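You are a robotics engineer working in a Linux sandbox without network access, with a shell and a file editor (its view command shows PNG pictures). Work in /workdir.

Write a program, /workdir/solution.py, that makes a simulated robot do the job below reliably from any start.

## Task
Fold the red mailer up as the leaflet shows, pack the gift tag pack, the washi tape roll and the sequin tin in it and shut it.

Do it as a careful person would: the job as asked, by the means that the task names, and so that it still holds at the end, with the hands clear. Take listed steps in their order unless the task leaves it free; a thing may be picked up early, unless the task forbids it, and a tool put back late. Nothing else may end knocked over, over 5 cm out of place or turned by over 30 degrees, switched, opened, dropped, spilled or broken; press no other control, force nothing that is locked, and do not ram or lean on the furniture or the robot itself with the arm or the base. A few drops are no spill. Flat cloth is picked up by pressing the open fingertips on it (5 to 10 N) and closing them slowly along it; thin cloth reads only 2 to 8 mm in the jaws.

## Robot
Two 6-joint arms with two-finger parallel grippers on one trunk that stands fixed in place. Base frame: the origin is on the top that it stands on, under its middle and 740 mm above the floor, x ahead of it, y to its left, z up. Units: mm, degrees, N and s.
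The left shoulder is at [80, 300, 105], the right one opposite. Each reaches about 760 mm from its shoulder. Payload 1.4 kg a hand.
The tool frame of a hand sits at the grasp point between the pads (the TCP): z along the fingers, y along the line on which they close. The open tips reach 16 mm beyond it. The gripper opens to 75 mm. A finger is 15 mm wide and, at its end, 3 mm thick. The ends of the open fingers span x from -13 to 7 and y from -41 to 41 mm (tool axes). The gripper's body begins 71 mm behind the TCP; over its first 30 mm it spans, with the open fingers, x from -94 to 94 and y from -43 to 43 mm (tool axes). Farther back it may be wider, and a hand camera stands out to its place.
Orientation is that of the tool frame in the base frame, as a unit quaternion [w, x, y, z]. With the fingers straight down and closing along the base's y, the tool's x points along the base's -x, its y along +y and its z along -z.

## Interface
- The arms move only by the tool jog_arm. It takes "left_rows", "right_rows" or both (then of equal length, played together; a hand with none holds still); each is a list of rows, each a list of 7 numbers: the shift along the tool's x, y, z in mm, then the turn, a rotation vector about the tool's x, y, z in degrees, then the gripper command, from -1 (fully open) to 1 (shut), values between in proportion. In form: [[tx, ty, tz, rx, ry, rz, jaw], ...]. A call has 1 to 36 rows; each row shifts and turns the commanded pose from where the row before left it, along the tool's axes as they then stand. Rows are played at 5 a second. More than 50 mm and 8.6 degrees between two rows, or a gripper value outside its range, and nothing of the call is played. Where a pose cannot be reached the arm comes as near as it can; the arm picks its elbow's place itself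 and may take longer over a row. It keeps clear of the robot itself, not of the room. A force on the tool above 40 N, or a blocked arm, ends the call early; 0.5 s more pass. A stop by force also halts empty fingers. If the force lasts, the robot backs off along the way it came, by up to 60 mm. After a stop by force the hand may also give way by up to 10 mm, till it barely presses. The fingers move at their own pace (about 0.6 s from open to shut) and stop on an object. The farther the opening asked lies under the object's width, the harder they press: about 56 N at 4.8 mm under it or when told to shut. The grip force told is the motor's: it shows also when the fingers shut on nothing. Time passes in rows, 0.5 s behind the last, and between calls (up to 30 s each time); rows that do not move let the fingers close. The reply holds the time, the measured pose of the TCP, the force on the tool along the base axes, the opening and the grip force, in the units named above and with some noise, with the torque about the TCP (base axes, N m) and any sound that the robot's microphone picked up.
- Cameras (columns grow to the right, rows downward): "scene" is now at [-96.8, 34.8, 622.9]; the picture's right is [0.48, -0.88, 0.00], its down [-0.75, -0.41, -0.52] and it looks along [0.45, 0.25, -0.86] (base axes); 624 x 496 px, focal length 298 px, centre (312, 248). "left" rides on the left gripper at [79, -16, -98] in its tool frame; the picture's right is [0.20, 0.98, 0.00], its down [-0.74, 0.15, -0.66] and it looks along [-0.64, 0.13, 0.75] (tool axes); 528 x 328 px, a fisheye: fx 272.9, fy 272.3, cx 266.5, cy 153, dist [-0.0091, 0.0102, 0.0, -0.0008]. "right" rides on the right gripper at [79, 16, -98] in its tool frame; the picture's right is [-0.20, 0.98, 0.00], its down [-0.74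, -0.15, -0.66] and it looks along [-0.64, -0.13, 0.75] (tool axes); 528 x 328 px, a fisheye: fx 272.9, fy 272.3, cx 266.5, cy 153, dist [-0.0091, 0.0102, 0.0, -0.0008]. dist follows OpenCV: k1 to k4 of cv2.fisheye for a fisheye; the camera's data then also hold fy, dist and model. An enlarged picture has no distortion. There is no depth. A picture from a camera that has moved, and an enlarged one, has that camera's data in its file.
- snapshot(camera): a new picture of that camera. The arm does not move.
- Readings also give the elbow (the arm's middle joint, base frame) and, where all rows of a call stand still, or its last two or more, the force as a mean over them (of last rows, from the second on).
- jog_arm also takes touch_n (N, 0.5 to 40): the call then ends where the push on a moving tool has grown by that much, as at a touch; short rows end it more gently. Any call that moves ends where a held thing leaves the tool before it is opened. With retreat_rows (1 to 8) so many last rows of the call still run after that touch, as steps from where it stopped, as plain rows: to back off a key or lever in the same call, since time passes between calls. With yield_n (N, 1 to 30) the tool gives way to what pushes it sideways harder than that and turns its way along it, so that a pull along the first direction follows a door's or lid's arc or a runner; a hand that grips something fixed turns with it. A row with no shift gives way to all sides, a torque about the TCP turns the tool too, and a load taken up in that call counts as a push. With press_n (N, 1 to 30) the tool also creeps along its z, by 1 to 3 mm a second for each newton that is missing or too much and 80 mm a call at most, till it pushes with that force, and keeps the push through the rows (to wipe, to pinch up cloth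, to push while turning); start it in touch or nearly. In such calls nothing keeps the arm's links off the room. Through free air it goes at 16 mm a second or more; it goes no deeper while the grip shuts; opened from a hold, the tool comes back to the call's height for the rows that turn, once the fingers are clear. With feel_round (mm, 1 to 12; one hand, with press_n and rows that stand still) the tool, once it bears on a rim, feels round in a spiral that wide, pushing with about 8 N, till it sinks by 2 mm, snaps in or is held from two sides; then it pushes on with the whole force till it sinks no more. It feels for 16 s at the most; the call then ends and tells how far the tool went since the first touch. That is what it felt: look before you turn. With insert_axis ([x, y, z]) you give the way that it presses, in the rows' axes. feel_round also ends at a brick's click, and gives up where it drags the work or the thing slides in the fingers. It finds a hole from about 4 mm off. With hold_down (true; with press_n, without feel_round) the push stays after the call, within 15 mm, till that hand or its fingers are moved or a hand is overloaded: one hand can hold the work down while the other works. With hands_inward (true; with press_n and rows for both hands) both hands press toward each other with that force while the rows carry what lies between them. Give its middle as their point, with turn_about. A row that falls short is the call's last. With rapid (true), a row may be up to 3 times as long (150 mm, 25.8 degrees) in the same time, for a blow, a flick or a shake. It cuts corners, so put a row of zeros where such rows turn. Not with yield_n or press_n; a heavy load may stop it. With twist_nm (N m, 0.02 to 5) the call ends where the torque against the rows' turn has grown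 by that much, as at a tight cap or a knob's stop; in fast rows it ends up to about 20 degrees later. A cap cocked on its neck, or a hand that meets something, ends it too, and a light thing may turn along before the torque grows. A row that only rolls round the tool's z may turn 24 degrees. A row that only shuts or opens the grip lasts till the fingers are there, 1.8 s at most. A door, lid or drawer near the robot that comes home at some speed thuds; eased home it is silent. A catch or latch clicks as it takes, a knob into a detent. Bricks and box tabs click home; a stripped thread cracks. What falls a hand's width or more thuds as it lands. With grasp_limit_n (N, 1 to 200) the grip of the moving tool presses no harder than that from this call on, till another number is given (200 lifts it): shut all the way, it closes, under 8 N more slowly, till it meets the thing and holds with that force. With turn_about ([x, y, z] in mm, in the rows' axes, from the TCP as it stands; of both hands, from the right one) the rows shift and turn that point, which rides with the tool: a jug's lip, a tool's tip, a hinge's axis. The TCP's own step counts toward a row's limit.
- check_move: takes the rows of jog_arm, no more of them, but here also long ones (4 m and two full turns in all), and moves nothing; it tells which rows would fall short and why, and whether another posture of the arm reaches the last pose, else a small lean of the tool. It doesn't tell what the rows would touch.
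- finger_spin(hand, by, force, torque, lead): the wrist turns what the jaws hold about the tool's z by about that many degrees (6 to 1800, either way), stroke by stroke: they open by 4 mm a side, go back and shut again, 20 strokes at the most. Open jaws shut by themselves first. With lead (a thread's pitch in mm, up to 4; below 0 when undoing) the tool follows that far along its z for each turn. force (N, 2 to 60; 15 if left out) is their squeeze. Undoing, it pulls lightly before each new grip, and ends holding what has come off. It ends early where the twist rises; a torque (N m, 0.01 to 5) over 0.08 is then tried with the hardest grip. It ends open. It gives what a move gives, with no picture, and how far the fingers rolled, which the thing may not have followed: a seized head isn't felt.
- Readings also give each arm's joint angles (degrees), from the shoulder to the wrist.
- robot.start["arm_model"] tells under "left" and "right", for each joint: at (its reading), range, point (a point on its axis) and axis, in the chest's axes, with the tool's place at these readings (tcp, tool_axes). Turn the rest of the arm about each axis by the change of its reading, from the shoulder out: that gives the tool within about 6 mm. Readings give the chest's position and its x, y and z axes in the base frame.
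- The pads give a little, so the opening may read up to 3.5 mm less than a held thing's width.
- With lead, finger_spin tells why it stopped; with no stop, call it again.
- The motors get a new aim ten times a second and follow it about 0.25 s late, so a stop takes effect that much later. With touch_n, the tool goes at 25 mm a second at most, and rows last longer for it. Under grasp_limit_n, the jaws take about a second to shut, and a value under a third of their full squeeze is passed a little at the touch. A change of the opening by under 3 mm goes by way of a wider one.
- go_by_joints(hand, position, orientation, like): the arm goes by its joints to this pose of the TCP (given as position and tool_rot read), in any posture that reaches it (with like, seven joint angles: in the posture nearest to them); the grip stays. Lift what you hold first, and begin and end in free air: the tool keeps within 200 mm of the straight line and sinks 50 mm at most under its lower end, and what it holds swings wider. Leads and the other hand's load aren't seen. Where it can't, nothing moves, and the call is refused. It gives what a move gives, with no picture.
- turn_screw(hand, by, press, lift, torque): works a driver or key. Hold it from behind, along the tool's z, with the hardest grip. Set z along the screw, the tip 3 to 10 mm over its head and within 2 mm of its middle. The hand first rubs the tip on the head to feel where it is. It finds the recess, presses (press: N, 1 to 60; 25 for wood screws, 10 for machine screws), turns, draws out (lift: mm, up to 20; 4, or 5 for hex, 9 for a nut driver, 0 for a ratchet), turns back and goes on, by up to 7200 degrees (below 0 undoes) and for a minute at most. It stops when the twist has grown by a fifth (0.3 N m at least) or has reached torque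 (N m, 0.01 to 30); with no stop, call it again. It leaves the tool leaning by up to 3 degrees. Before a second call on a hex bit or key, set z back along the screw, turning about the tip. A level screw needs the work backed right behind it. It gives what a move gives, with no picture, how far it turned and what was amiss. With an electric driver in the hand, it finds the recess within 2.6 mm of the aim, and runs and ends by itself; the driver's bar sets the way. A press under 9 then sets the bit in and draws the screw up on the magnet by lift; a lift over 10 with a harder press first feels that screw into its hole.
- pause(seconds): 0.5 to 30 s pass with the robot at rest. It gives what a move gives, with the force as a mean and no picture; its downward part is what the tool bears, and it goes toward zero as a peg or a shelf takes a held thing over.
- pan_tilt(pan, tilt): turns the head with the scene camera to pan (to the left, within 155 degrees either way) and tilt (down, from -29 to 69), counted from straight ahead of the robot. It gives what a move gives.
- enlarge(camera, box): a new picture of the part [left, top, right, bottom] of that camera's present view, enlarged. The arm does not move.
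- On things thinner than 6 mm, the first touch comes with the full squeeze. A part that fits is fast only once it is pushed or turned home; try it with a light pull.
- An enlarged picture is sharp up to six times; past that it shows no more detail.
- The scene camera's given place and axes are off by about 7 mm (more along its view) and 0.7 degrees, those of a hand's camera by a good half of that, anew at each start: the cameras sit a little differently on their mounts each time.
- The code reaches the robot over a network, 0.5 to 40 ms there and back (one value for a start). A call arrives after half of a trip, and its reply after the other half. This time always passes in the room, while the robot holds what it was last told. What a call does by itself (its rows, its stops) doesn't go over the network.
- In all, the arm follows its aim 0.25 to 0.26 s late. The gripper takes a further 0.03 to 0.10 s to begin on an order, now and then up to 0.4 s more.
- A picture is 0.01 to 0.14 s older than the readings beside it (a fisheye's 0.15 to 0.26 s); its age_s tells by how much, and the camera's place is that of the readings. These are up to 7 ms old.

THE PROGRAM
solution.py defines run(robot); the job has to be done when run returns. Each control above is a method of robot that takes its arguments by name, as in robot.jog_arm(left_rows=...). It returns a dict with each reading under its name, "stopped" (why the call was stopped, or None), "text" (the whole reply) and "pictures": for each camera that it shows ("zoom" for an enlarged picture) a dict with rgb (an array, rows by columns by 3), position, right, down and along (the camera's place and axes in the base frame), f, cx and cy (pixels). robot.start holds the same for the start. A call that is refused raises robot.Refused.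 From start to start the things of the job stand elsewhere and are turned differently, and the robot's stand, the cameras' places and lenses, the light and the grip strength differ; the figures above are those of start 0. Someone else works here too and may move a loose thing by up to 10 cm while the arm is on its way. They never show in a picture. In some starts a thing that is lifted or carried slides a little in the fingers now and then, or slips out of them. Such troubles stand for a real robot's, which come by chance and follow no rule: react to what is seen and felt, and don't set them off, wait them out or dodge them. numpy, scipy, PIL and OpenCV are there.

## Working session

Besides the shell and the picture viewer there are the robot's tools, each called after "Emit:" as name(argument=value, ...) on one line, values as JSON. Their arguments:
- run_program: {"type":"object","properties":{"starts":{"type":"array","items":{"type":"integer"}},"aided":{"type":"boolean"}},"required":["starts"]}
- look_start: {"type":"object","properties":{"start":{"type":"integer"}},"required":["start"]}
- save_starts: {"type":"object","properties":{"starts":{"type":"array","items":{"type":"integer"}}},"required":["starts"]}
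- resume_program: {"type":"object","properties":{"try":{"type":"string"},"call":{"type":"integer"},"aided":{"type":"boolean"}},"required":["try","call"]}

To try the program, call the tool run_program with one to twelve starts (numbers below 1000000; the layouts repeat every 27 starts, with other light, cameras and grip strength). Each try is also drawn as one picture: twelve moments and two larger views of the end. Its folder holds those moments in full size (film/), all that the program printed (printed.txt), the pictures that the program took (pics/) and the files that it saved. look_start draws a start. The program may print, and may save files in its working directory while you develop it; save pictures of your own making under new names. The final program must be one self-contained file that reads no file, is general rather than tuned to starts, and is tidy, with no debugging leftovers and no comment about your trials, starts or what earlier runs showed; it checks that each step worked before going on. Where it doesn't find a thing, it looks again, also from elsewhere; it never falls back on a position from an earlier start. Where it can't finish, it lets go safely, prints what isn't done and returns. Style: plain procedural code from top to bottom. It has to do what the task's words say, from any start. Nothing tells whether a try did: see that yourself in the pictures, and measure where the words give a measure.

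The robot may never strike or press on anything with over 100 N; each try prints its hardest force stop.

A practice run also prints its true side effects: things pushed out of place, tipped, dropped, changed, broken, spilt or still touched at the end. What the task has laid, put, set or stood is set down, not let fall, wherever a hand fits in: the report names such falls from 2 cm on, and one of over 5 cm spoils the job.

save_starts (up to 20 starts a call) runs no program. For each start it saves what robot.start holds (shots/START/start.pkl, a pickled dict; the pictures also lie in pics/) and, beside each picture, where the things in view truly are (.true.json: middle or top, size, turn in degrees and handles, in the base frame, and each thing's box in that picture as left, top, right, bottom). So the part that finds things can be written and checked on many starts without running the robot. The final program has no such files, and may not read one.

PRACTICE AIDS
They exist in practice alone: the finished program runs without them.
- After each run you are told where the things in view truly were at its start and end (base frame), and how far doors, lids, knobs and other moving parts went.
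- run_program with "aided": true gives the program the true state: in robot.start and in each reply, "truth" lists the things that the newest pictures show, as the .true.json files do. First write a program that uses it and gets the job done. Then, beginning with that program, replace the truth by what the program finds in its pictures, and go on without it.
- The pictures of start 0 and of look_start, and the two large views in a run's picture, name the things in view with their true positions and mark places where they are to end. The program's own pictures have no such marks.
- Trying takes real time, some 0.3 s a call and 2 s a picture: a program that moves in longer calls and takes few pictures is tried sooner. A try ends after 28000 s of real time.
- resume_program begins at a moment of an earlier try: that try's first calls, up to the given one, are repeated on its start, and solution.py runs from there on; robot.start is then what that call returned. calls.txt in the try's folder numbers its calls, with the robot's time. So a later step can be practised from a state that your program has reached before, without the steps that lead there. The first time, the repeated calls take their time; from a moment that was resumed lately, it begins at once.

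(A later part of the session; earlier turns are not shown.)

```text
truly, at the start (base frame, mm): red mailer middle [210.0, 149.0, 2.0], turned 104.0 degrees; gift tag pack middle [-16.0, 666.0, 14.0], turned 34.0 degrees; red mailer inside top [206.0, 148.0, 3.0], turned 104.0 degrees; washi tape roll middle [30.0, 589.0, 14.0], turned 31.0 degrees; sequin tin middle [76.0, 512.0, 14.0], turned 31.0 degrees; red mailer right front ear middle [271.0, 290.0, 2.0], turned to -0.0 degrees (shut 90.0, open 0.0); red mailer front wall middle [301.0, 171.0, 2.0], turned to 0.0 degrees (shut 90.0, open 0.0); red mailer right outer wall middle [179.0, 276.0, 2.0], turned to 0.0 degrees (shut 90.0, open 0.0); red mailer right wall top middle [170.0, 311.0, 2.0], turned to 0.0 degrees (shut 90.0, open 0.0); red mailer right inner wall middle [162.0, 345.0, 2.0], turned to 0.0 degrees (shut 90.0, open 0.0); red mailer left front ear middle [329.0, 52.0, 2.0], turned to -0.0 degrees (shut 90.0, open 0.0); red mailer left inner wall middle [257.0, -48.0, 2.0], turned to 0.0 degrees (shut 90.0, open 0.0); red mailer right back ear middle [91.0, 246.0, 2.0], turned to 0.0 degrees (shut 90.0, open 0.0); red mailer left outer wall middle [241.0, 22.0, 2.0], turned to 0.0 degrees (shut 90.0, open 0.0); red mailer left wall top middle [249.0, -13.0, 2.0], turned to 0.0 degrees (shut 90.0, open 0.0); red mailer back wall middle [118.0, 127.0, 2.0], turned to -0.0 degrees (shut 90.0, open 0.0)
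truly, at the end (base frame, mm): red mailer middle [260.0, -9.0, 2.0], turned -110.0 degrees; red mailer right wall top middle [227.0, -98.0, 67.0], turned to 78.8 degrees (shut 90.0, open 0.0); red mailer right outer wall middle [226.0, -101.0, 34.0], turned to 89.7 degrees (shut 90.0, open 0.0); red mailer right inner wall middle [228.0, -95.0, 36.0], turned to 100.5 degrees (shut 90.0, open 0.0); red mailer left front ear middle [258.0, 93.0, 36.0], turned to 89.9 degrees (shut 90.0, open 0.0); red mailer left wall top middle [293.0, 80.0, 67.0], turned to 83.7 degrees (shut 90.0, open 0.0); red mailer right lid wing middle [231.0, -90.0, 40.0], turned to 91.4 degrees (shut 90.0, open 0.0); red mailer left outer wall middle [294.0, 84.0, 34.0], turned to 89.6 degrees (shut 90.0, open 0.0); red mailer left inner wall middle [292.0, 77.0, 35.0], turned to 95.7 degrees (shut 90.0, open 0.0); red mailer left lid wing middle [290.0, 72.0, 40.0], turned to 91.3 degrees (shut 90.0, open 0.0); red mailer right front ear middle [192.0, -85.0, 36.0], turned to 89.5 degrees (shut 90.0, open 0.0); red mailer back wall middle [317.0, -30.0, 34.0], turned to 91.2 degrees (shut 90.0, open 0.0); red mailer lid middle [260.0, -9.0, 64.0], turned to 91.0 degrees (shut 90.0, open 0.0); red mailer front wall middle [199.0, 14.0, 34.0], turned to 83.8 degrees (shut 90.0, open 0.0); red mailer tuck flap middle [205.0, 12.0, 33.0], turned to 88.4 degrees (shut 90.0, open 0.0); small kit board middle [30.0, 591.0, 3.0], turned 31.0 degrees
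truly, parts that move: red mailer right front ear turns from 90 (shut) to 0 (open) degrees: -0 at the start, -0 to 164.8 on the way, 89.5 at the end; red mailer front wall turns from 90 (shut) to 0 (open) degrees: 0 at the start, 0 to 91.6 on the way, 83.8 at the end; red mailer right outer wall turns from 90 (shut) to 0 (open) degrees: 0 at the start, 0 to 90.5 on the way, 89.7 at the end; red mailer right wall top turns from 90 (shut) to 0 (open) degrees: 0 at the start, 0 to 80.2 on the way, 78.8 at the end; red mailer right inner wall turns from 90 (shut) to 0 (open) degrees: 0 at the start, 0 to 111.5 on the way, 100.5 at the end; red mailer left front ear turns from 90 (shut) to 0 (open) degrees: -0 at the start, -0 to 166.9 on the way, 89.9 at the end; red mailer left inner wall turns from 90 (shut) to 0 (open) degrees: 0 at the start, 0 to 110.1 on the way, 95.7 at the end; red mailer right back ear turns from 90 (shut) to 0 (open) degrees: 0 at the start, -40.5 to 153.9 on the way, 89.6 at the end
The mailer is folded, packed and shut.

start 115: the program ran to its end; ended at 1034 s after 566 calls; force stops 0; side effects: none; picture: runs/093_start115/film.png
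truly, at the start (base frame, mm): red mailer middle [127.0, 131.0, 2.0], turned -86.0 degrees; gift tag pack middle [245.0, -294.0, 14.0], turned 92.0 degrees; red mailer inside top [131.0, 131.0, 3.0], turned -86.0 degrees; washi tape roll middle [335.0, -295.0, 14.0], turned 89.0 degrees; sequin tin middle [425.0, -296.0, 14.0], turned 89.0 degrees; small kit board middle [335.0, -295.0, 3.0], turned 89.0 degrees; red mailer left lid wing middle [306.0, 255.0, 2.0], turned to 0.0 degrees (shut 90.0, open 0.0); red mailer tuck flap middle [401.0, 150.0, 2.0], turned to -0.0 degrees (shut 90.0, open 0.0); red mailer lid middle [313.0, 144.0, 2.0], turned to -0.0 degrees (shut 90.0, open 0.0); red mailer left back ear middle [211.0, 260.0, 2.0], turned to 0.0 degrees (shut 90.0, open 0.0); mailer leaflet middle [573.0, 134.0, 133.0], turned -99.0 degrees; red mailer back wall middle [221.0, 138.0, 2.0], turned to -0.0 degrees (shut 90.0, open 0.0); red mailer right lid wing middle [321.0, 33.0, 2.0], turned to 0.0 degrees (shut 90.0, open 0.0); red mailer left outer wall middle [118.0, 262.0, 2.0], turned to 0.0 degrees (shut 90.0, open 0.0); red mailer left wall top middle [115.0, 298.0, 2.0], turned to 0.0 degrees (shut 90.0, open 0.0); red mailer left inner wall middle [113.0, 333.0, 2.0], turned to 0.0 degrees (shut 90.0, open 0.0)
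truly, at the end (base frame, mm): red mailer middle [260.0, -11.0, 2.0], turned -112.0 degrees; red mailer inside top [263.0, -13.0, 3.0], turned -112.0 degrees; small kit board middle [343.0, -305.0, 3.0], turned 92.0 degrees; red mailer right wall top middle [224.0, -99.0, 67.0], turned to 81.3 degrees (shut 90.0, open 0.0); red mailer right outer wall middle [223.0, -102.0, 34.0], turned to 89.6 degrees (shut 90.0, open 0.0); red mailer right inner wall middle [225.0, -96.0, 36.0], turned to 98.0 degrees (shut 90.0, open 0.0); red mailer left front ear middle [261.0, 91.0, 35.0], turned to 89.5 degrees (shut 90.0, open 0.0); red mailer left wall top middle [295.0, 77.0, 67.0], turned to 89.2 degrees (shut 90.0, open 0.0); red mailer right lid wing middle [228.0, -91.0, 40.0], turned to 93.4 degrees (shut 90.0, open 0.0); red mailer left outer wall middle [296.0, 80.0, 34.0], turned to 89.6 degrees (shut 90.0, open 0.0); red mailer left inner wall middle [294.0, 74.0, 35.0], turned to 90.1 degrees (shut 90.0, open 0.0); red mailer right front ear middle [190.0, -85.0, 35.0], turned to 89.5 degrees (shut 90.0, open 0.0); red mailer left lid wing middle [292.0, 68.0, 40.0], turned to 93.9 degrees (shut 90.0, open 0.0); red mailer back wall middle [316.0, -34.0, 34.0], turned to 91.2 degrees (shut 90.0, open 0.0); red mailer lid middle [260.0, -11.0, 64.0], turned to 91.0 degrees (shut 90.0, open 0.0); red mailer front wall middle [200.0, 13.0, 34.0], turned to 84.5 degrees (shut 90.0, open 0.0)
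truly, parts that move: red mailer left lid wing turns from 90 (shut) to 0 (open) degrees: 0 at the start, -0.4 to 161.5 on the way, 93.9 at the end; red mailer tuck flap turns from 90 (shut) to 0 (open) degrees: -0 at the start, -17.6 to 120.1 on the way, 88.5 at the end; red mailer lid turns from 90 (shut) to 0 (open) degrees: -0 at the start, -14.8 to 91.1 on the way, 91 at the end; red mailer left back ear turns from 90 (shut) to 0 (open) degrees: 0 at the start, -44.9 to 146.2 on the way, 89.5 at the end; red mailer back wall turns from 90 (shut) to 0 (open) degrees: -0 at the start, -0.1 to 151.2 on the way, 91.2 at the end; red mailer right lid wing turns from 90 (shut) to 0 (open) degrees: 0 at the start, 0 to 160.8 on the way, 93.4 at the end; red mailer left outer wall turns from 90 (shut) to 0 (open) degrees: 0 at the start, 0 to 90.5 on the way, 89.6 at the end; red mailer left wall top turns from 90 (shut) to 0 (open) degrees: 0 at the start, 0 to 99.1 on the way, 89.2 at the end
The mailer is folded, packed and shut.

start 116: the program ran to its end; ended at 386 s after 208 calls; force stops 5, the hardest at 48 N; side effects: none; picture: runs/093_start116/film.png
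truly, at the start (base frame, mm): red mailer middle [148.0, 90.0, 2.0], turned -77.0 degrees; gift tag pack middle [390.0, -248.0, 14.0], turned -66.0 degrees; red mailer inside top [152.0, 91.0, 3.0], turned -77.0 degrees; washi tape roll middle [306.0, -280.0, 14.0], turned -69.0 degrees; sequin tin middle [222.0, -312.0, 14.0], turned -69.0 degrees; small kit board middle [306.0, -280.0, 3.0], turned -69.0 degrees; red mailer left lid wing middle [306.0, 240.0, 2.0], turned to 0.0 degrees (shut 90.0, open 0.0); red mailer tuck flap middle [417.0, 152.0, 2.0], turned to -0.0 degrees (shut 90.0, open 0.0); red mailer lid middle [330.0, 132.0, 2.0], turned to -0.0 degrees (shut 90.0, open 0.0); red mailer left back ear middle [211.0, 230.0, 2.0], turned to 0.0 degrees (shut 90.0, open 0.0); mailer leaflet middle [568.0, 105.0, 133.0], turned -105.0 degrees; red mailer back wall middle [240.0, 111.0, 2.0], turned to -0.0 degrees (shut 90.0, open 0.0); red mailer right lid wing middle [356.0, 24.0, 2.0], turned to 0.0 degrees (shut 90.0, open 0.0); red mailer right inner wall middle [194.0, -107.0, 2.0], turned to 0.0 degrees (shut 90.0, open 0.0); red mailer left outer wall middle [119.0, 218.0, 2.0], turned to 0.0 degrees (shut 90.0, open 0.0); red mailer left wall top middle [111.0, 253.0, 2.0], turned to 0.0 degrees (shut 90.0, open 0.0)
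truly, at the end (base frame, mm): red mailer middle [168.0, 166.0, 2.0], turned -74.0 degrees; gift tag pack middle [390.0, -248.0, 14.0], turned -66.0 degrees; red mailer inside top [172.0, 167.0, 3.0], turned -74.0 degrees; washi tape roll middle [306.0, -280.0, 14.0], turned -69.0 degrees; sequin tin middle [222.0, -312.0, 14.0], turned -69.0 degrees; red mailer left lid wing middle [316.0, 326.0, 2.0], turned to 0.2 degrees (shut 90.0, open 0.0); small kit board middle [306.0, -280.0, 3.0], turned -69.0 degrees; red mailer left back ear middle [223.0, 310.0, 2.0], turned to 0.2 degrees (shut 90.0, open 0.0); red mailer lid middle [347.0, 219.0, 2.0], turned to 0.0 degrees (shut 90.0, open 0.0); red mailer back wall middle [259.0, 193.0, 2.0], turned to -0.0 degrees (shut 90.0, open 0.0); red mailer tuck flap middle [432.0, 244.0, 2.0], turned to 0.0 degrees (shut 90.0, open 0.0); red mailer left outer wall middle [131.0, 292.0, 2.0], turned to 0.0 degrees (shut 90.0, open 0.0); red mailer left wall top middle [121.0, 326.0, 2.0], turned to -0.0 degrees (shut 90.0, open 0.0); red mailer left inner wall middle [111.0, 360.0, 2.0], turned to -0.0 degrees (shut 90.0, open 0.0); red mailer right lid wing middle [379.0, 112.0, 2.0], turned to 0.2 degrees (shut 90.0, open 0.0); red mailer right back ear middle [292.0, 75.0, 2.0], turned to 0.2 degrees (shut 90.0, open 0.0)
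truly, parts that move: red mailer left lid wing turns from 90 (shut) to 0 (open) degrees: 0 at the start, 0 to 0.2 on the way, 0.2 at the end; red mailer tuck flap turns from 90 (shut) to 0 (open) degrees: -0 at the start, -0 to -0 on the way, 0 at the end; red mailer lid turns from 90 (shut) to 0 (open) degrees: -0 at the start, -0 to 0.1 on the way, 0 at the end; red mailer left back ear turns from 90 (shut) to 0 (open) degrees: 0 at the start, 0 to 0.2 on the way, 0.2 at the end; red mailer back wall turns from 90 (shut) to 0 (open) degrees: -0 at the start, -1.4 to -0 on the way, -0 at the end; red mailer right lid wing turns from 90 (shut) to 0 (open) degrees: 0 at the start, 0 to 0.2 on the way, 0.2 at the end; red mailer right inner wall turns from 90 (shut) to 0 (open) degrees: 0 at the start, 0 to 0 on the way, -0 at the end; red mailer left outer wall turns from 90 (shut) to 0 (open) degrees: 0 at the start, 0 to 0.6 on the way, 0 at the end
Could not raise the front wall. Not done: raise the front wall, raise the back wall, turn the ears in, lock the side walls, pack the three things, fold the lid wings, fold the tuck flap, shut the lid

start 117: the program ran to its end; ended at 1007 s after 555 calls; force stops 1, the hardest at 40 N; side effects: none; picture: runs/093_start117/film.png
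truly, at the start (base frame, mm): red mailer middle [240.0, 153.0, 2.0], turned 60.0 degrees; gift tag pack middle [138.0, 610.0, 14.0], turned -33.0 degrees; red mailer inside top [236.0, 155.0, 3.0], turned 60.0 degrees; washi tape roll middle [85.0, 537.0, 14.0], turned -36.0 degrees; sequin tin middle [32.0, 464.0, 14.0], turned -36.0 degrees; red mailer right inner wall middle [341.0, 329.0, 2.0], turned to 0.0 degrees (shut 90.0, open 0.0); red mailer right wall top middle [323.0, 298.0, 2.0], turned to 0.0 degrees (shut 90.0, open 0.0); red mailer right front ear middle [381.0, 213.0, 2.0], turned to -0.0 degrees (shut 90.0, open 0.0); red mailer right outer wall middle [305.0, 267.0, 2.0], turned to 0.0 degrees (shut 90.0, open 0.0); red mailer right back ear middle [220.0, 306.0, 2.0], turned to 0.0 degrees (shut 90.0, open 0.0); red mailer front wall middle [321.0, 107.0, 2.0], turned to 0.0 degrees (shut 90.0, open 0.0); red mailer back wall middle [158.0, 200.0, 2.0], turned to -0.0 degrees (shut 90.0, open 0.0); red mailer right lid wing middle [133.0, 343.0, 2.0], turned to 0.0 degrees (shut 90.0, open 0.0); red mailer lid middle [78.0, 246.0, 2.0], turned to -0.0 degrees (shut 90.0, open 0.0); red mailer left front ear middle [259.0, 1.0, 2.0], turned to -0.0 degrees (shut 90.0, open 0.0); red mailer left outer wall middle [174.0, 40.0, 2.0], turned to 0.0 degrees (shut 90.0, open 0.0)
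truly, at the end (base frame, mm): red mailer middle [272.0, -13.0, 2.0], turned -114.0 degrees; red mailer inside top [276.0, -15.0, 3.0], turned -114.0 degrees; red mailer right wall top middle [233.0, -100.0, 67.0], turned to 83.9 degrees (shut 90.0, open 0.0); red mailer right outer wall middle [232.0, -103.0, 34.0], turned to 89.6 degrees (shut 90.0, open 0.0); red mailer right inner wall middle [235.0, -96.0, 35.0], turned to 95.4 degrees (shut 90.0, open 0.0); red mailer right lid wing middle [237.0, -91.0, 40.0], turned to 93.4 degrees (shut 90.0, open 0.0); red mailer left front ear middle [278.0, 89.0, 35.0], turned to 89.6 degrees (shut 90.0, open 0.0); red mailer left wall top middle [312.0, 74.0, 67.0], turned to 82.8 degrees (shut 90.0, open 0.0); red mailer left outer wall middle [313.0, 77.0, 34.0], turned to 89.6 degrees (shut 90.0, open 0.0); red mailer left inner wall middle [310.0, 70.0, 35.0], turned to 96.6 degrees (shut 90.0, open 0.0); red mailer right front ear middle [199.0, -84.0, 35.0], turned to 89.8 degrees (shut 90.0, open 0.0); red mailer left lid wing middle [308.0, 65.0, 40.0], turned to 92.6 degrees (shut 90.0, open 0.0); red mailer back wall middle [328.0, -38.0, 34.0], turned to 91.2 degrees (shut 90.0, open 0.0); red mailer lid middle [273.0, -13.0, 64.0], turned to 91.0 degrees (shut 90.0, open 0.0); red mailer front wall middle [213.0, 14.0, 34.0], turned to 83.9 degrees (shut 90.0, open 0.0); red mailer tuck flap middle [219.0, 11.0, 33.0], turned to 88.5 degrees (shut 90.0, open 0.0)
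truly, parts that move: red mailer right inner wall turns from 90 (shut) to 0 (open) degrees: 0 at the start, 0 to 110.3 on the way, 95.4 at the end; red mailer right wall top turns from 90 (shut) to 0 (open) degrees: 0 at the start, 0 to 98.4 on the way, 83.9 at the end; red mailer right front ear turns from 90 (shut) to 0 (open) degrees: -0 at the start, -0 to 167 on the way, 89.8 at the end; red mailer right outer wall turns from 90 (shut) to 0 (open) degrees: 0 at the start, -0.4 to 90.6 on the way, 89.6 at the end; red mailer right back ear turns from 90 (shut) to 0 (open) degrees: 0 at the start, -24.9 to 149.2 on the way, 89.6 at the end; red mailer front wall turns from 90 (shut) to 0 (open) degrees: 0 at the start, 0 to 90.7 on the way, 83.9 at the end; red mailer back wall turns from 90 (shut) to 0 (open) degrees: -0 at the start, -0.1 to 145.4 on the way, 91.2 at the end; red mailer right lid wing turns from 90 (shut) to 0 (open) degrees: 0 at the start, -1.8 to 160.1 on the way, 93.4 at the end
The mailer is folded, packed and shut.
```

```bash
cd /workdir && cat runs/093_start116/printed.txt | head -50; sed -n 1,220p runs/093_start116/calls.txt | cut -c1-220
```

```text
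Could not raise the front wall. Not done: raise the front wall, raise the back wall, turn the ears in, lock the side walls, pack the three things, fold the lid wings, fold the tuck flap, shut the lid
1 2.9 s pan_tilt
2 2.9 s snapshot
3 6.8 s jog_arm
4 7.8 s pan_tilt
5 7.8 s snapshot
6 8.0 s enlarge
7 15.9 s jog_arm
8 16.9 s jog_arm
9 17.8 s jog_arm
10 19.1 s jog_arm
11 22.0 s jog_arm
12 23.8 s jog_arm
13 26.0 s jog_arm
14 27.0 s pan_tilt
15 27.0 s snapshot
16 27.2 s enlarge
17 32.4 s enlarge
18 36.8 s jog_arm
19 37.8 s pause
20 37.8 s snapshot
21 41.0 s jog_arm
22 42.0 s pause
23 42.0 s snapshot
24 45.8 s jog_arm
25 46.8 s pause
26 46.8 s snapshot
27 48.4 s jog_arm
28 49.4 s pause
29 49.4 s snapshot
30 55.2 s jog_arm
31 56.2 s pause
32 56.2 s snapshot
33 59.4 s jog_arm
34 60.4 s pause
35 60.4 s snapshot
36 62.3 s jog_arm
37 63.3 s pause
38 63.3 s snapshot
39 71.2 s jog_arm
40 72.1 s jog_arm
41 76.5 s jog_arm
42 77.5 s pause
43 77.5 s snapshot
44 80.6 s jog_arm
45 81.6 s pause
46 81.6 s snapshot
47 85.6 s jog_arm
48 86.6 s pause
49 86.6 s snapshot
50 88.2 s jog_arm
51 89.2 s pause
52 89.2 s snapshot
53 95.0 s jog_arm
54 96.0 s pause
55 96.0 s snapshot
56 99.2 s jog_arm
57 100.2 s pause
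58 100.2 s snapshot
59 102.1 s jog_arm
60 103.1 s pause
61 103.1 s snapshot
62 110.9 s jog_arm
63 111.8 s jog_arm
64 116.3 s pan_tilt
65 116.3 s snapshot
66 121.9 s jog_arm
67 122.6 s jog_arm
68 123.6 s jog_arm
69 124.9 s jog_arm
70 125.8 s jog_arm
71 127.1 s jog_arm
72 128.9 s jog_arm
73 129.6 s jog_arm
74 136.1 s jog_arm
75 137.0 s jog_arm
76 138.2 s jog_arm
77 139.7 s jog_arm
78 143.5 s jog_arm
79 143.5 s enlarge
80 147.9 s jog_arm
81 148.6 s jog_arm
82 149.5 s jog_arm
83 150.8 s jog_arm
84 151.8 s jog_arm
85 153.1 s jog_arm
86 154.8 s jog_arm
87 161.3 s jog_arm
88 162.4 s jog_arm
89 163.5 s jog_arm
90 165.0 s jog_arm
91 168.8 s jog_arm
92 168.8 s enlarge
93 173.1 s jog_arm
94 173.8 s jog_arm
95 174.8 s jog_arm
96 176.1 s jog_arm
97 177.0 s jog_arm
98 178.3 s jog_arm
99 179.9 s jog_arm
100 180.6 s jog_arm
101 181.3 s jog_arm
102 187.8 s jog_arm
103 188.9 s jog_arm
104 190.5 s jog_arm
105 194.2 s jog_arm
106 194.3 s enlarge
107 198.6 s jog_arm
108 199.6 s jog_arm
109 200.3 s jog_arm
110 201.4 s jog_arm
111 202.5 s jog_arm
112 204.4 s jog_arm
113 208.4 s jog_arm
114 209.3 s jog_arm
115 209.3 s enlarge
116 213.5 s jog_arm
117 214.2 s jog_arm
118 215.1 s jog_arm
119 216.4 s jog_arm
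120 217.4 s jog_arm
121 218.7 s jog_arm
122 220.4 s jog_arm
123 226.9 s jog_arm
124 228.7 s jog_arm
125 230.5 s jog_arm
126 232.2 s jog_arm
127 233.5 s jog_arm
128 235.3 s jog_arm
129 239.6 s jog_arm
130 239.6 s enlarge
131 243.9 s jog_arm
132 244.6 s jog_arm
133 245.6 s jog_arm
134 246.9 s jog_arm
135 247.8 s jog_arm
136 249.1 s jog_arm
137 250.7 s jog_arm
138 251.4 s jog_arm
139 252.1 s jog_arm
140 258.6 s jog_arm
141 260.3 s jog_arm
142 262.1 s jog_arm
143 264.3 s jog_arm
144 265.6 s jog_arm
145 267.3 s jog_arm
146 271.3 s jog_arm
147 271.3 s enlarge
148 275.6 s jog_arm
149 276.3 s jog_arm
150 277.2 s jog_arm
151 278.4 s jog_arm
152 279.1 s jog_arm
153 280.8 s jog_arm
154 282.2 s jog_arm
155 282.9 s jog_arm
156 283.6 s jog_arm
157 290.1 s jog_arm
158 291.8 s jog_arm
159 293.6 s jog_arm
160 295.9 s jog_arm
161 297.2 s jog_arm
162 298.9 s jog_arm
163 303.3 s jog_arm
164 303.3 s enlarge
165 307.8 s jog_arm
166 308.5 s jog_arm
167 309.4 s jog_arm
168 310.8 s jog_arm
169 312.5 s jog_arm
170 314.0 s jog_arm
171 320.5 s jog_arm
172 322.3 s jog_arm
173 324.0 s jog_arm
174 325.7 s jog_arm
175 326.7 s jog_arm
176 328.0 s jog_arm
177 329.8 s jog_arm
178 333.5 s jog_arm
179 333.5 s enlarge
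180 337.8 s jog_arm
181 338.5 s jog_arm
182 339.5 s jog_arm
183 340.8 s jog_arm
184 341.7 s jog_arm
185 342.4 s jog_arm
186 343.6 s jog_arm
187 344.9 s jog_arm
188 345.6 s jog_arm
189 346.3 s jog_arm
190 347.0 s jog_arm
191 353.6 s jog_arm
192 354.5 s jog_arm
193 355.6 s jog_arm
194 357.2 s jog_arm
195 361.0 s jog_arm
196 361.0 s enlarge
197 365.5 s jog_arm
198 366.2 s jog_arm
199 367.1 s jog_arm
200 368.4 s jog_arm
201 370.2 s jog_arm
202 371.9 s jog_arm
203 378.4 s jog_arm
204 380.1 s jog_arm
205 381.2 s jog_arm
206 382.7 s jog_arm
207 386.3 s jog_arm
208 386.3 s enlarge
```

View /workdir/runs/093_start116/film.png

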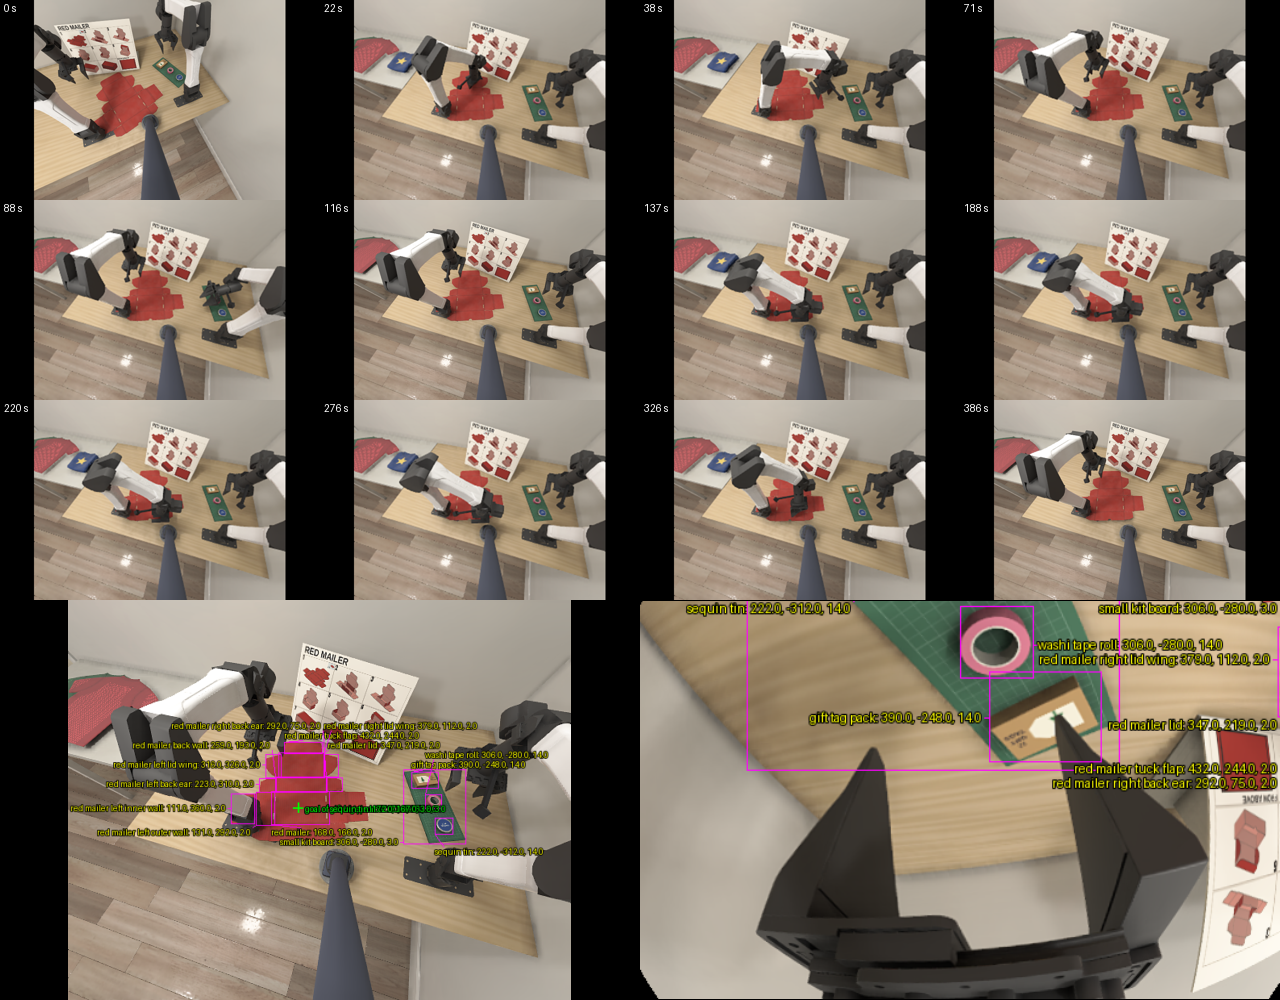

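```bash
cd /workdir && ls runs/093_start116 runs/093_start116/pics | head -80; grep -n "^def " final.py | tr '\n' ' ' | cut -c1-6000
```

```text
runs/093_start116:
calls.txt
film
film.png
pics
printed.txt
solution.py

runs/093_start116/pics:
000_left.json
000_left.png
000_right.json
000_right.png
000_scene.json
000_scene.png
002_scene.json
002_scene.png
005_scene.json
005_scene.png
006_zoom.json
006_zoom.png
017_scene.json
017_scene.png
018_zoom.json
018_zoom.png
019_zoom.json
019_zoom.png
024_left.json
024_left.png
027_left.json
027_left.png
031_left.json
031_left.png
034_left.json
034_left.png
038_left.json
038_left.png
042_left.json
042_left.png
045_left.json
045_left.png
052_right.json
052_right.png
056_right.json
056_right.png
059_right.json
059_right.png
063_right.json
063_right.png
067_right.json
067_right.png
071_right.json
071_right.png
074_right.json
074_right.png
079_scene.json
079_scene.png
096_zoom.json
096_zoom.png
111_zoom.json
111_zoom.png
127_zoom.json
127_zoom.png
138_zoom.json
138_zoom.png
155_zoom.json
155_zoom.png
174_zoom.json
174_zoom.png
193_zoom.json
193_zoom.png
210_zoom.json
210_zoom.png
228_zoom.json
228_zoom.png
242_zoom.json
242_zoom.png
61:def unit(v): 67:def rotation(degrees): 72:def turn(axis, deg): 77:def cross(a, b): 82:def frame(z, x): 89:def lean(d, deg): 94:def pointing(way, azimuth, tilt, roll): 100:def blend(R0, R1, t): 105:def between(a, b, t): 110:def dense(start, poses, step, ang=7.0): 122:def ik(hand, P, R): 143:def chain(hand, q): 160:def fk(hand, q): 165:def clearance(hand, P, R): 176:def room(hand, P, R): 181:def obstacle_gap(points): 195:def leeway(hand, P, R): 203:def spaced(hand, P, R): 212:def torques(hand, q, point, F): 218:def sagged(hand, q): 223:def corrected(hand, q, error): 230:def true_pose(hand, P, R): 235:def motor_pose(hand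, P, R): 245:def pose_at(hand, p, R, F=None, tip=TIP): 254:def leaning(hand, p, tilt, roll=0): 261:def tool(hand, p, z, y): 268:def pad_of(R, facing, gap): 273:def home(hand): 279:def nearest_first(p): 286:def note(r): 293:def wait(seconds): 298:def reading(hand): 305:def measured(hand): 310:def tip_of(hand, tip=TIP): 316:def sync(hand): 321:def begin(robot): 330:def jaw_for(gap): 335:def pinching(hand): 340:def holding(hand): 348:def play(paths, jaws=None, resumes=5, **opts): 388:def move(hand, poses, step=30, jaw=None, **opts): 393:def both(*stations, step=30, jaw=None, **opts): 405:def shift(hand, d, step=30, **opts): 411:def back_off(hand, by=70): 417:def grip(hand, jaw, rows=3, **opts): 422:def joint_path(hand, P, R, start=None): 432:def swing(hand, P, R, jaw=None): 437:def reach(hand, p, R, jaw, by=70, tip=TIP): 442:def settle(hand, tol=1.0, tries=3): 453:def settle_both(): 461:def land(hand, p, R, tip=TIP): 470:def press(hand, p, R, newtons, aside=0): 480:def unpress(hand, rise=40): 486:def unload(hand): 492:def set_down(hand): 498:def part_fingers(hand): 505:def leave(hand): 516:def let_go(hand): 523:def go_home(*hands): 530:def clear_hands(): 543:def panel_table(): 568:def twist(point, axis): 576:def outline_table(): 600:def fold(box): 612:def frames(box): 617:def on(box, name, x, y, z=1.5): 623:def inside(box, x, y, z): 628:def axes(box): 634:def rim_points(box, local=RIM, owner=OWNER): 640:def pose_of(box): 645:def pivoted(box, degrees): 652:def near_end(box, hand, x): 657:def flap_edge(box, flap, x): 663:def wing_spot(box, hand, angle, r, off=0): 669:def over_crease(box, hand, r, angle): 674:def angle(panel): 679:def lies_at(goal, mm=25, degrees=12): 686:def in_box(p): 698:def mounted(hand, P, R, error): 703:def shifted(picture, error): 709:def project(view,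 points, pose=None): 722:def sampled(view, image, points): 728:def arm_cover(view, hands): 751:def prepare(picture, camera): 769:def snap(camera): 774:def head(pan, tilt): 781:def close_up(points, margin): 794:def first_hit(box, eye, points): 805:def visible_rim(view, box): 829:def edge_profile(view, uv, normal, reach): 841:def match_edges(view, box, reach): 853:def edge_errors(view, match, box, pose=None): 859:def locate_blank(view): 878:def fit_edges(view, box, spread, reaches): 895:def silhouettes(view, boxes, shrink): 908:def fit_region(view, prior, spread, count=60, rounds=24): 924:def best_fit(view, priors, spread): 934:def misfit(view, box): 953:def fit_camera(view, box): 967:def finger_ends(hand, views): 980:def solve_errors(box, scene, pictures): 1011:def top_face(name, yaw, cell): 1028:def tints(rgb): 1034:def match_item(view, name, low, high, cell, yaws, top): 1056:def locate_item(view, name, low, high, top=22): 1065:def on_board(view, p): 1071:def items_around(view, p, expected): 1086:def locate_leaflet(view): 1101:def locate_board(view): 1114:def slide(box, goal): 1133:def shove(box, degrees): 1149:def flip_grasp(hand, box, flap, x, deg, leans=(0, 6, -6, 12, -12, 18, -18)): 1165:def flip(hand, box, flap, x, deg, dip, squeeze): 1197:def pinch_front(hand, box, x, R): 1212:def carried(box, route, P, R): 1218:def carry_grasp(hand, box, route): 1234:def carry(hand, box, R, route): 1250:def pin_floor(box, hand): 1259:def facing_crease(box, hand, tilt): 1265:def lift_lid(box, hand): 1291:def crease_back(box, hand): 1310:def hold_wall(box, hand, goal): 1332:def upright_front(box, hand): 1340:def fold_ear(box, hand, wall): 1361:def square_back(box, hand, seconds): 1374:def sideways(box, hand, tilt, forward=0): 1380:def roll_side(box, hand): 1411:def catch_side(box, hand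): 1429:def comb_side(box, hand): 1439:def lock_side(box, hand): 1468:def finger_room(p, R, other): 1478:def grasp_for(hand, p, yaw, tilt): 1494:def swing_wide(hand, P, R, jaw): 1508:def hover(hand, name, p, yaw, tilt): 1525:def pick(hand, p, R): 1539:def placing(box, hand, x, y, z, tilt): 1545:def place(box, hand, x, y, tilt): 1565:def set_aside(box, hand, name): 1580:def nudge(box, hand, y, tilt): 1591:def peek(box, hand): 1603:def withdraw(box, hand): 1614:def hold_box(box, hand, goal): 1629:def bring(box, hand, goal): 1638:def bend_wings(box): 1658:def crease_wings(box): 1684:def fold_tuck(box, hand): 1706:def back_stop(box, hand): 1717:def shut(box, hand): 1763:def press_home(box, hand): 1796:def ease_at(box, task, hand): 1804:def crowding(box): 1812:def roomy(wanted, ease=lambda box: 0, turns=0, span=(6, 8)): 1828:def route_to(goal): 1844:def front_flipper(box): 1853:def flipping_ease(box): 1858:def sideways_spot(turner): 1864:def best_carry(hand, goal): 1876:def attempts(what, count=3): 1882:def until(done, what, count): 1889:def tried(step, *args): 1899:def look(*outcomes): 1927:def find_again(): 1938:def look_across(hand, *outcomes): 1949:def look_at_lid(): 1956:def lid_opening(): 1961:def note_obstacles(): 1966:def spot_items(view): 1974:def room_to_work(): 1985:def find_blank(): 1995:def centre_blank(): 2008:def calibrate(): 2030:def survey(): 2043:def make_room(first): 2056:def raise_front(): 2068:def turn_blank(hand, goal): 2078:def bend_back(hand, holder): 2095:def raise_back(hand): 2109:def front_up(): 2119:def back_up(): 2129:def steady_front(hand): 2144:def turn_in_ear(hand, wall): 2154:def ears_in(): 2165:def build_side(hand): 2175:def erect_side(hand): 2191:def sides_up(): 2206:def search(name): 2224:def seen_in_box(nam
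```

```bash
cd /workdir && cat my/rp.py; cat my/sub.py; cat r.sh; cat t.sh; cat my/pm.py
```

```text
# replay helpers: pictures of an unaided try with the calibration of an aided one
import sys,json,pickle,numpy as np,importlib
from PIL import Image
sys.path.insert(0,'/workdir')
import final as M
np.set_printoptions(precision=1,suppress=True,linewidth=200)
def setup(run,tag):
    L=pickle.load(open(f'/workdir/runs/{run}/log.pkl','rb'))
    e=[e for e in L if tag in e.get('tags',[])][0]
    M.S.update(e['S']); M.S['last']=e['r']; return e
def pic(run,name):
    d=json.load(open(f'/workdir/runs/{run}/pics/{name}.json'))
    d={k:np.array(v) if isinstance(v,list) else v for k,v in d.items()}
    d['rgb']=np.array(Image.open(f'/workdir/runs/{run}/pics/{name}.png').convert('RGB')); return d
def show(b): return f"({b['x']:.0f},{b['y']:.0f},{b['yaw']:.0f}) "+' '.join(f'{k}={v:.0f}' for k,v in b.items() if k in M.PANELS and abs(v)>0.5 and (isinstance(k,str) or 'ear' in k[0] and v<50))
def sub(f,a,b,n=1):
    s=open(f).read(); assert s.count(a)>=1,(f,a); assert n==0 or s.count(a)==n,(f,a,s.count(a)); open(f,'w').write(s.replace(a,b))
def redef(f,name,new):
    import re
    s=open(f).read(); m=re.search(r'^def %s\(.*?(?=^\S|\Z)'%name,s[0:],re.S|re.M)
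    i=s.index('def %s('%name) if s.startswith('def %s('%name) else s.index('\ndef %s('%name)+1
    m=re.search(r'\n(?=[^\s)\]])',s[i+5:]); j=i+5+m.end() if m else len(s)
    open(f,'w').write(s[:i]+(new.strip('\n')+'\n\n\n' if new.strip() else '')+s[j:])
V,O,M,L,D='/workdir/my/vis.py','/workdir/my/ops.py','/workdir/my/main2.py','/workdir/my/lib.py','/workdir/my/dbg.py'
#!/bin/bash
# r.sh "stages" [run call [nodry]]: build the pipeline with these stages, optionally from a saved state, and dry-run it
cd /workdir; if [ -n "$2" ]; then python3 my/state.py $2 $3 > /tmp/state.py; else echo > /tmp/state.py; fi
if [ "$1" = all ]; then echo > /tmp/stages.py; else echo "STAGES = '$1'" > /tmp/stages.py; fi
./b.sh my/lib.py my/vis.py my/dbg.py /tmp/state.py my/ops.py my/main2.py /tmp/stages.py; [ -n "$2" ] && [ -z "$4" ] && python3 my/dry.py; python3 my/undef.py
#!/bin/bash
# t.sh file run call: build with a test stage (def test) from a saved state
cd /workdir; python3 my/state.py $2 $3 > /tmp/state.py
(cat $1; echo; echo "STEPS.append(('test', test)); STAGES = '${4:-test}'") > /tmp/stages.py
./b.sh my/lib.py my/vis.py my/dbg.py /tmp/state.py my/ops.py my/main2.py /tmp/stages.py
import sys,glob,os
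from PIL import Image, ImageDraw
d,lo,hi=sys.argv[1],int(sys.argv[2]),int(sys.argv[3])
fs=[f for f in sorted(glob.glob(f'/workdir/runs/{d}/pics/*.png')) if lo<=int(os.path.basename(f)[:3])<=hi]
W,H=(400,300) if len(fs)>6 else (620,480)
n=4 if len(fs)>6 else 3
im=Image.new('RGB',(W*n,H*((len(fs)+n-1)//n)))
for i,f in enumerate(fs):
    a=Image.open(f).convert('RGB'); a.thumbnail((W,H)); im.paste(a,(i%n*W,i//n*H)); ImageDraw.Draw(im).text((i%n*W+4,i//n*H+4),os.path.basename(f),fill='blue')
im.save('/tmp/pm.png')
```

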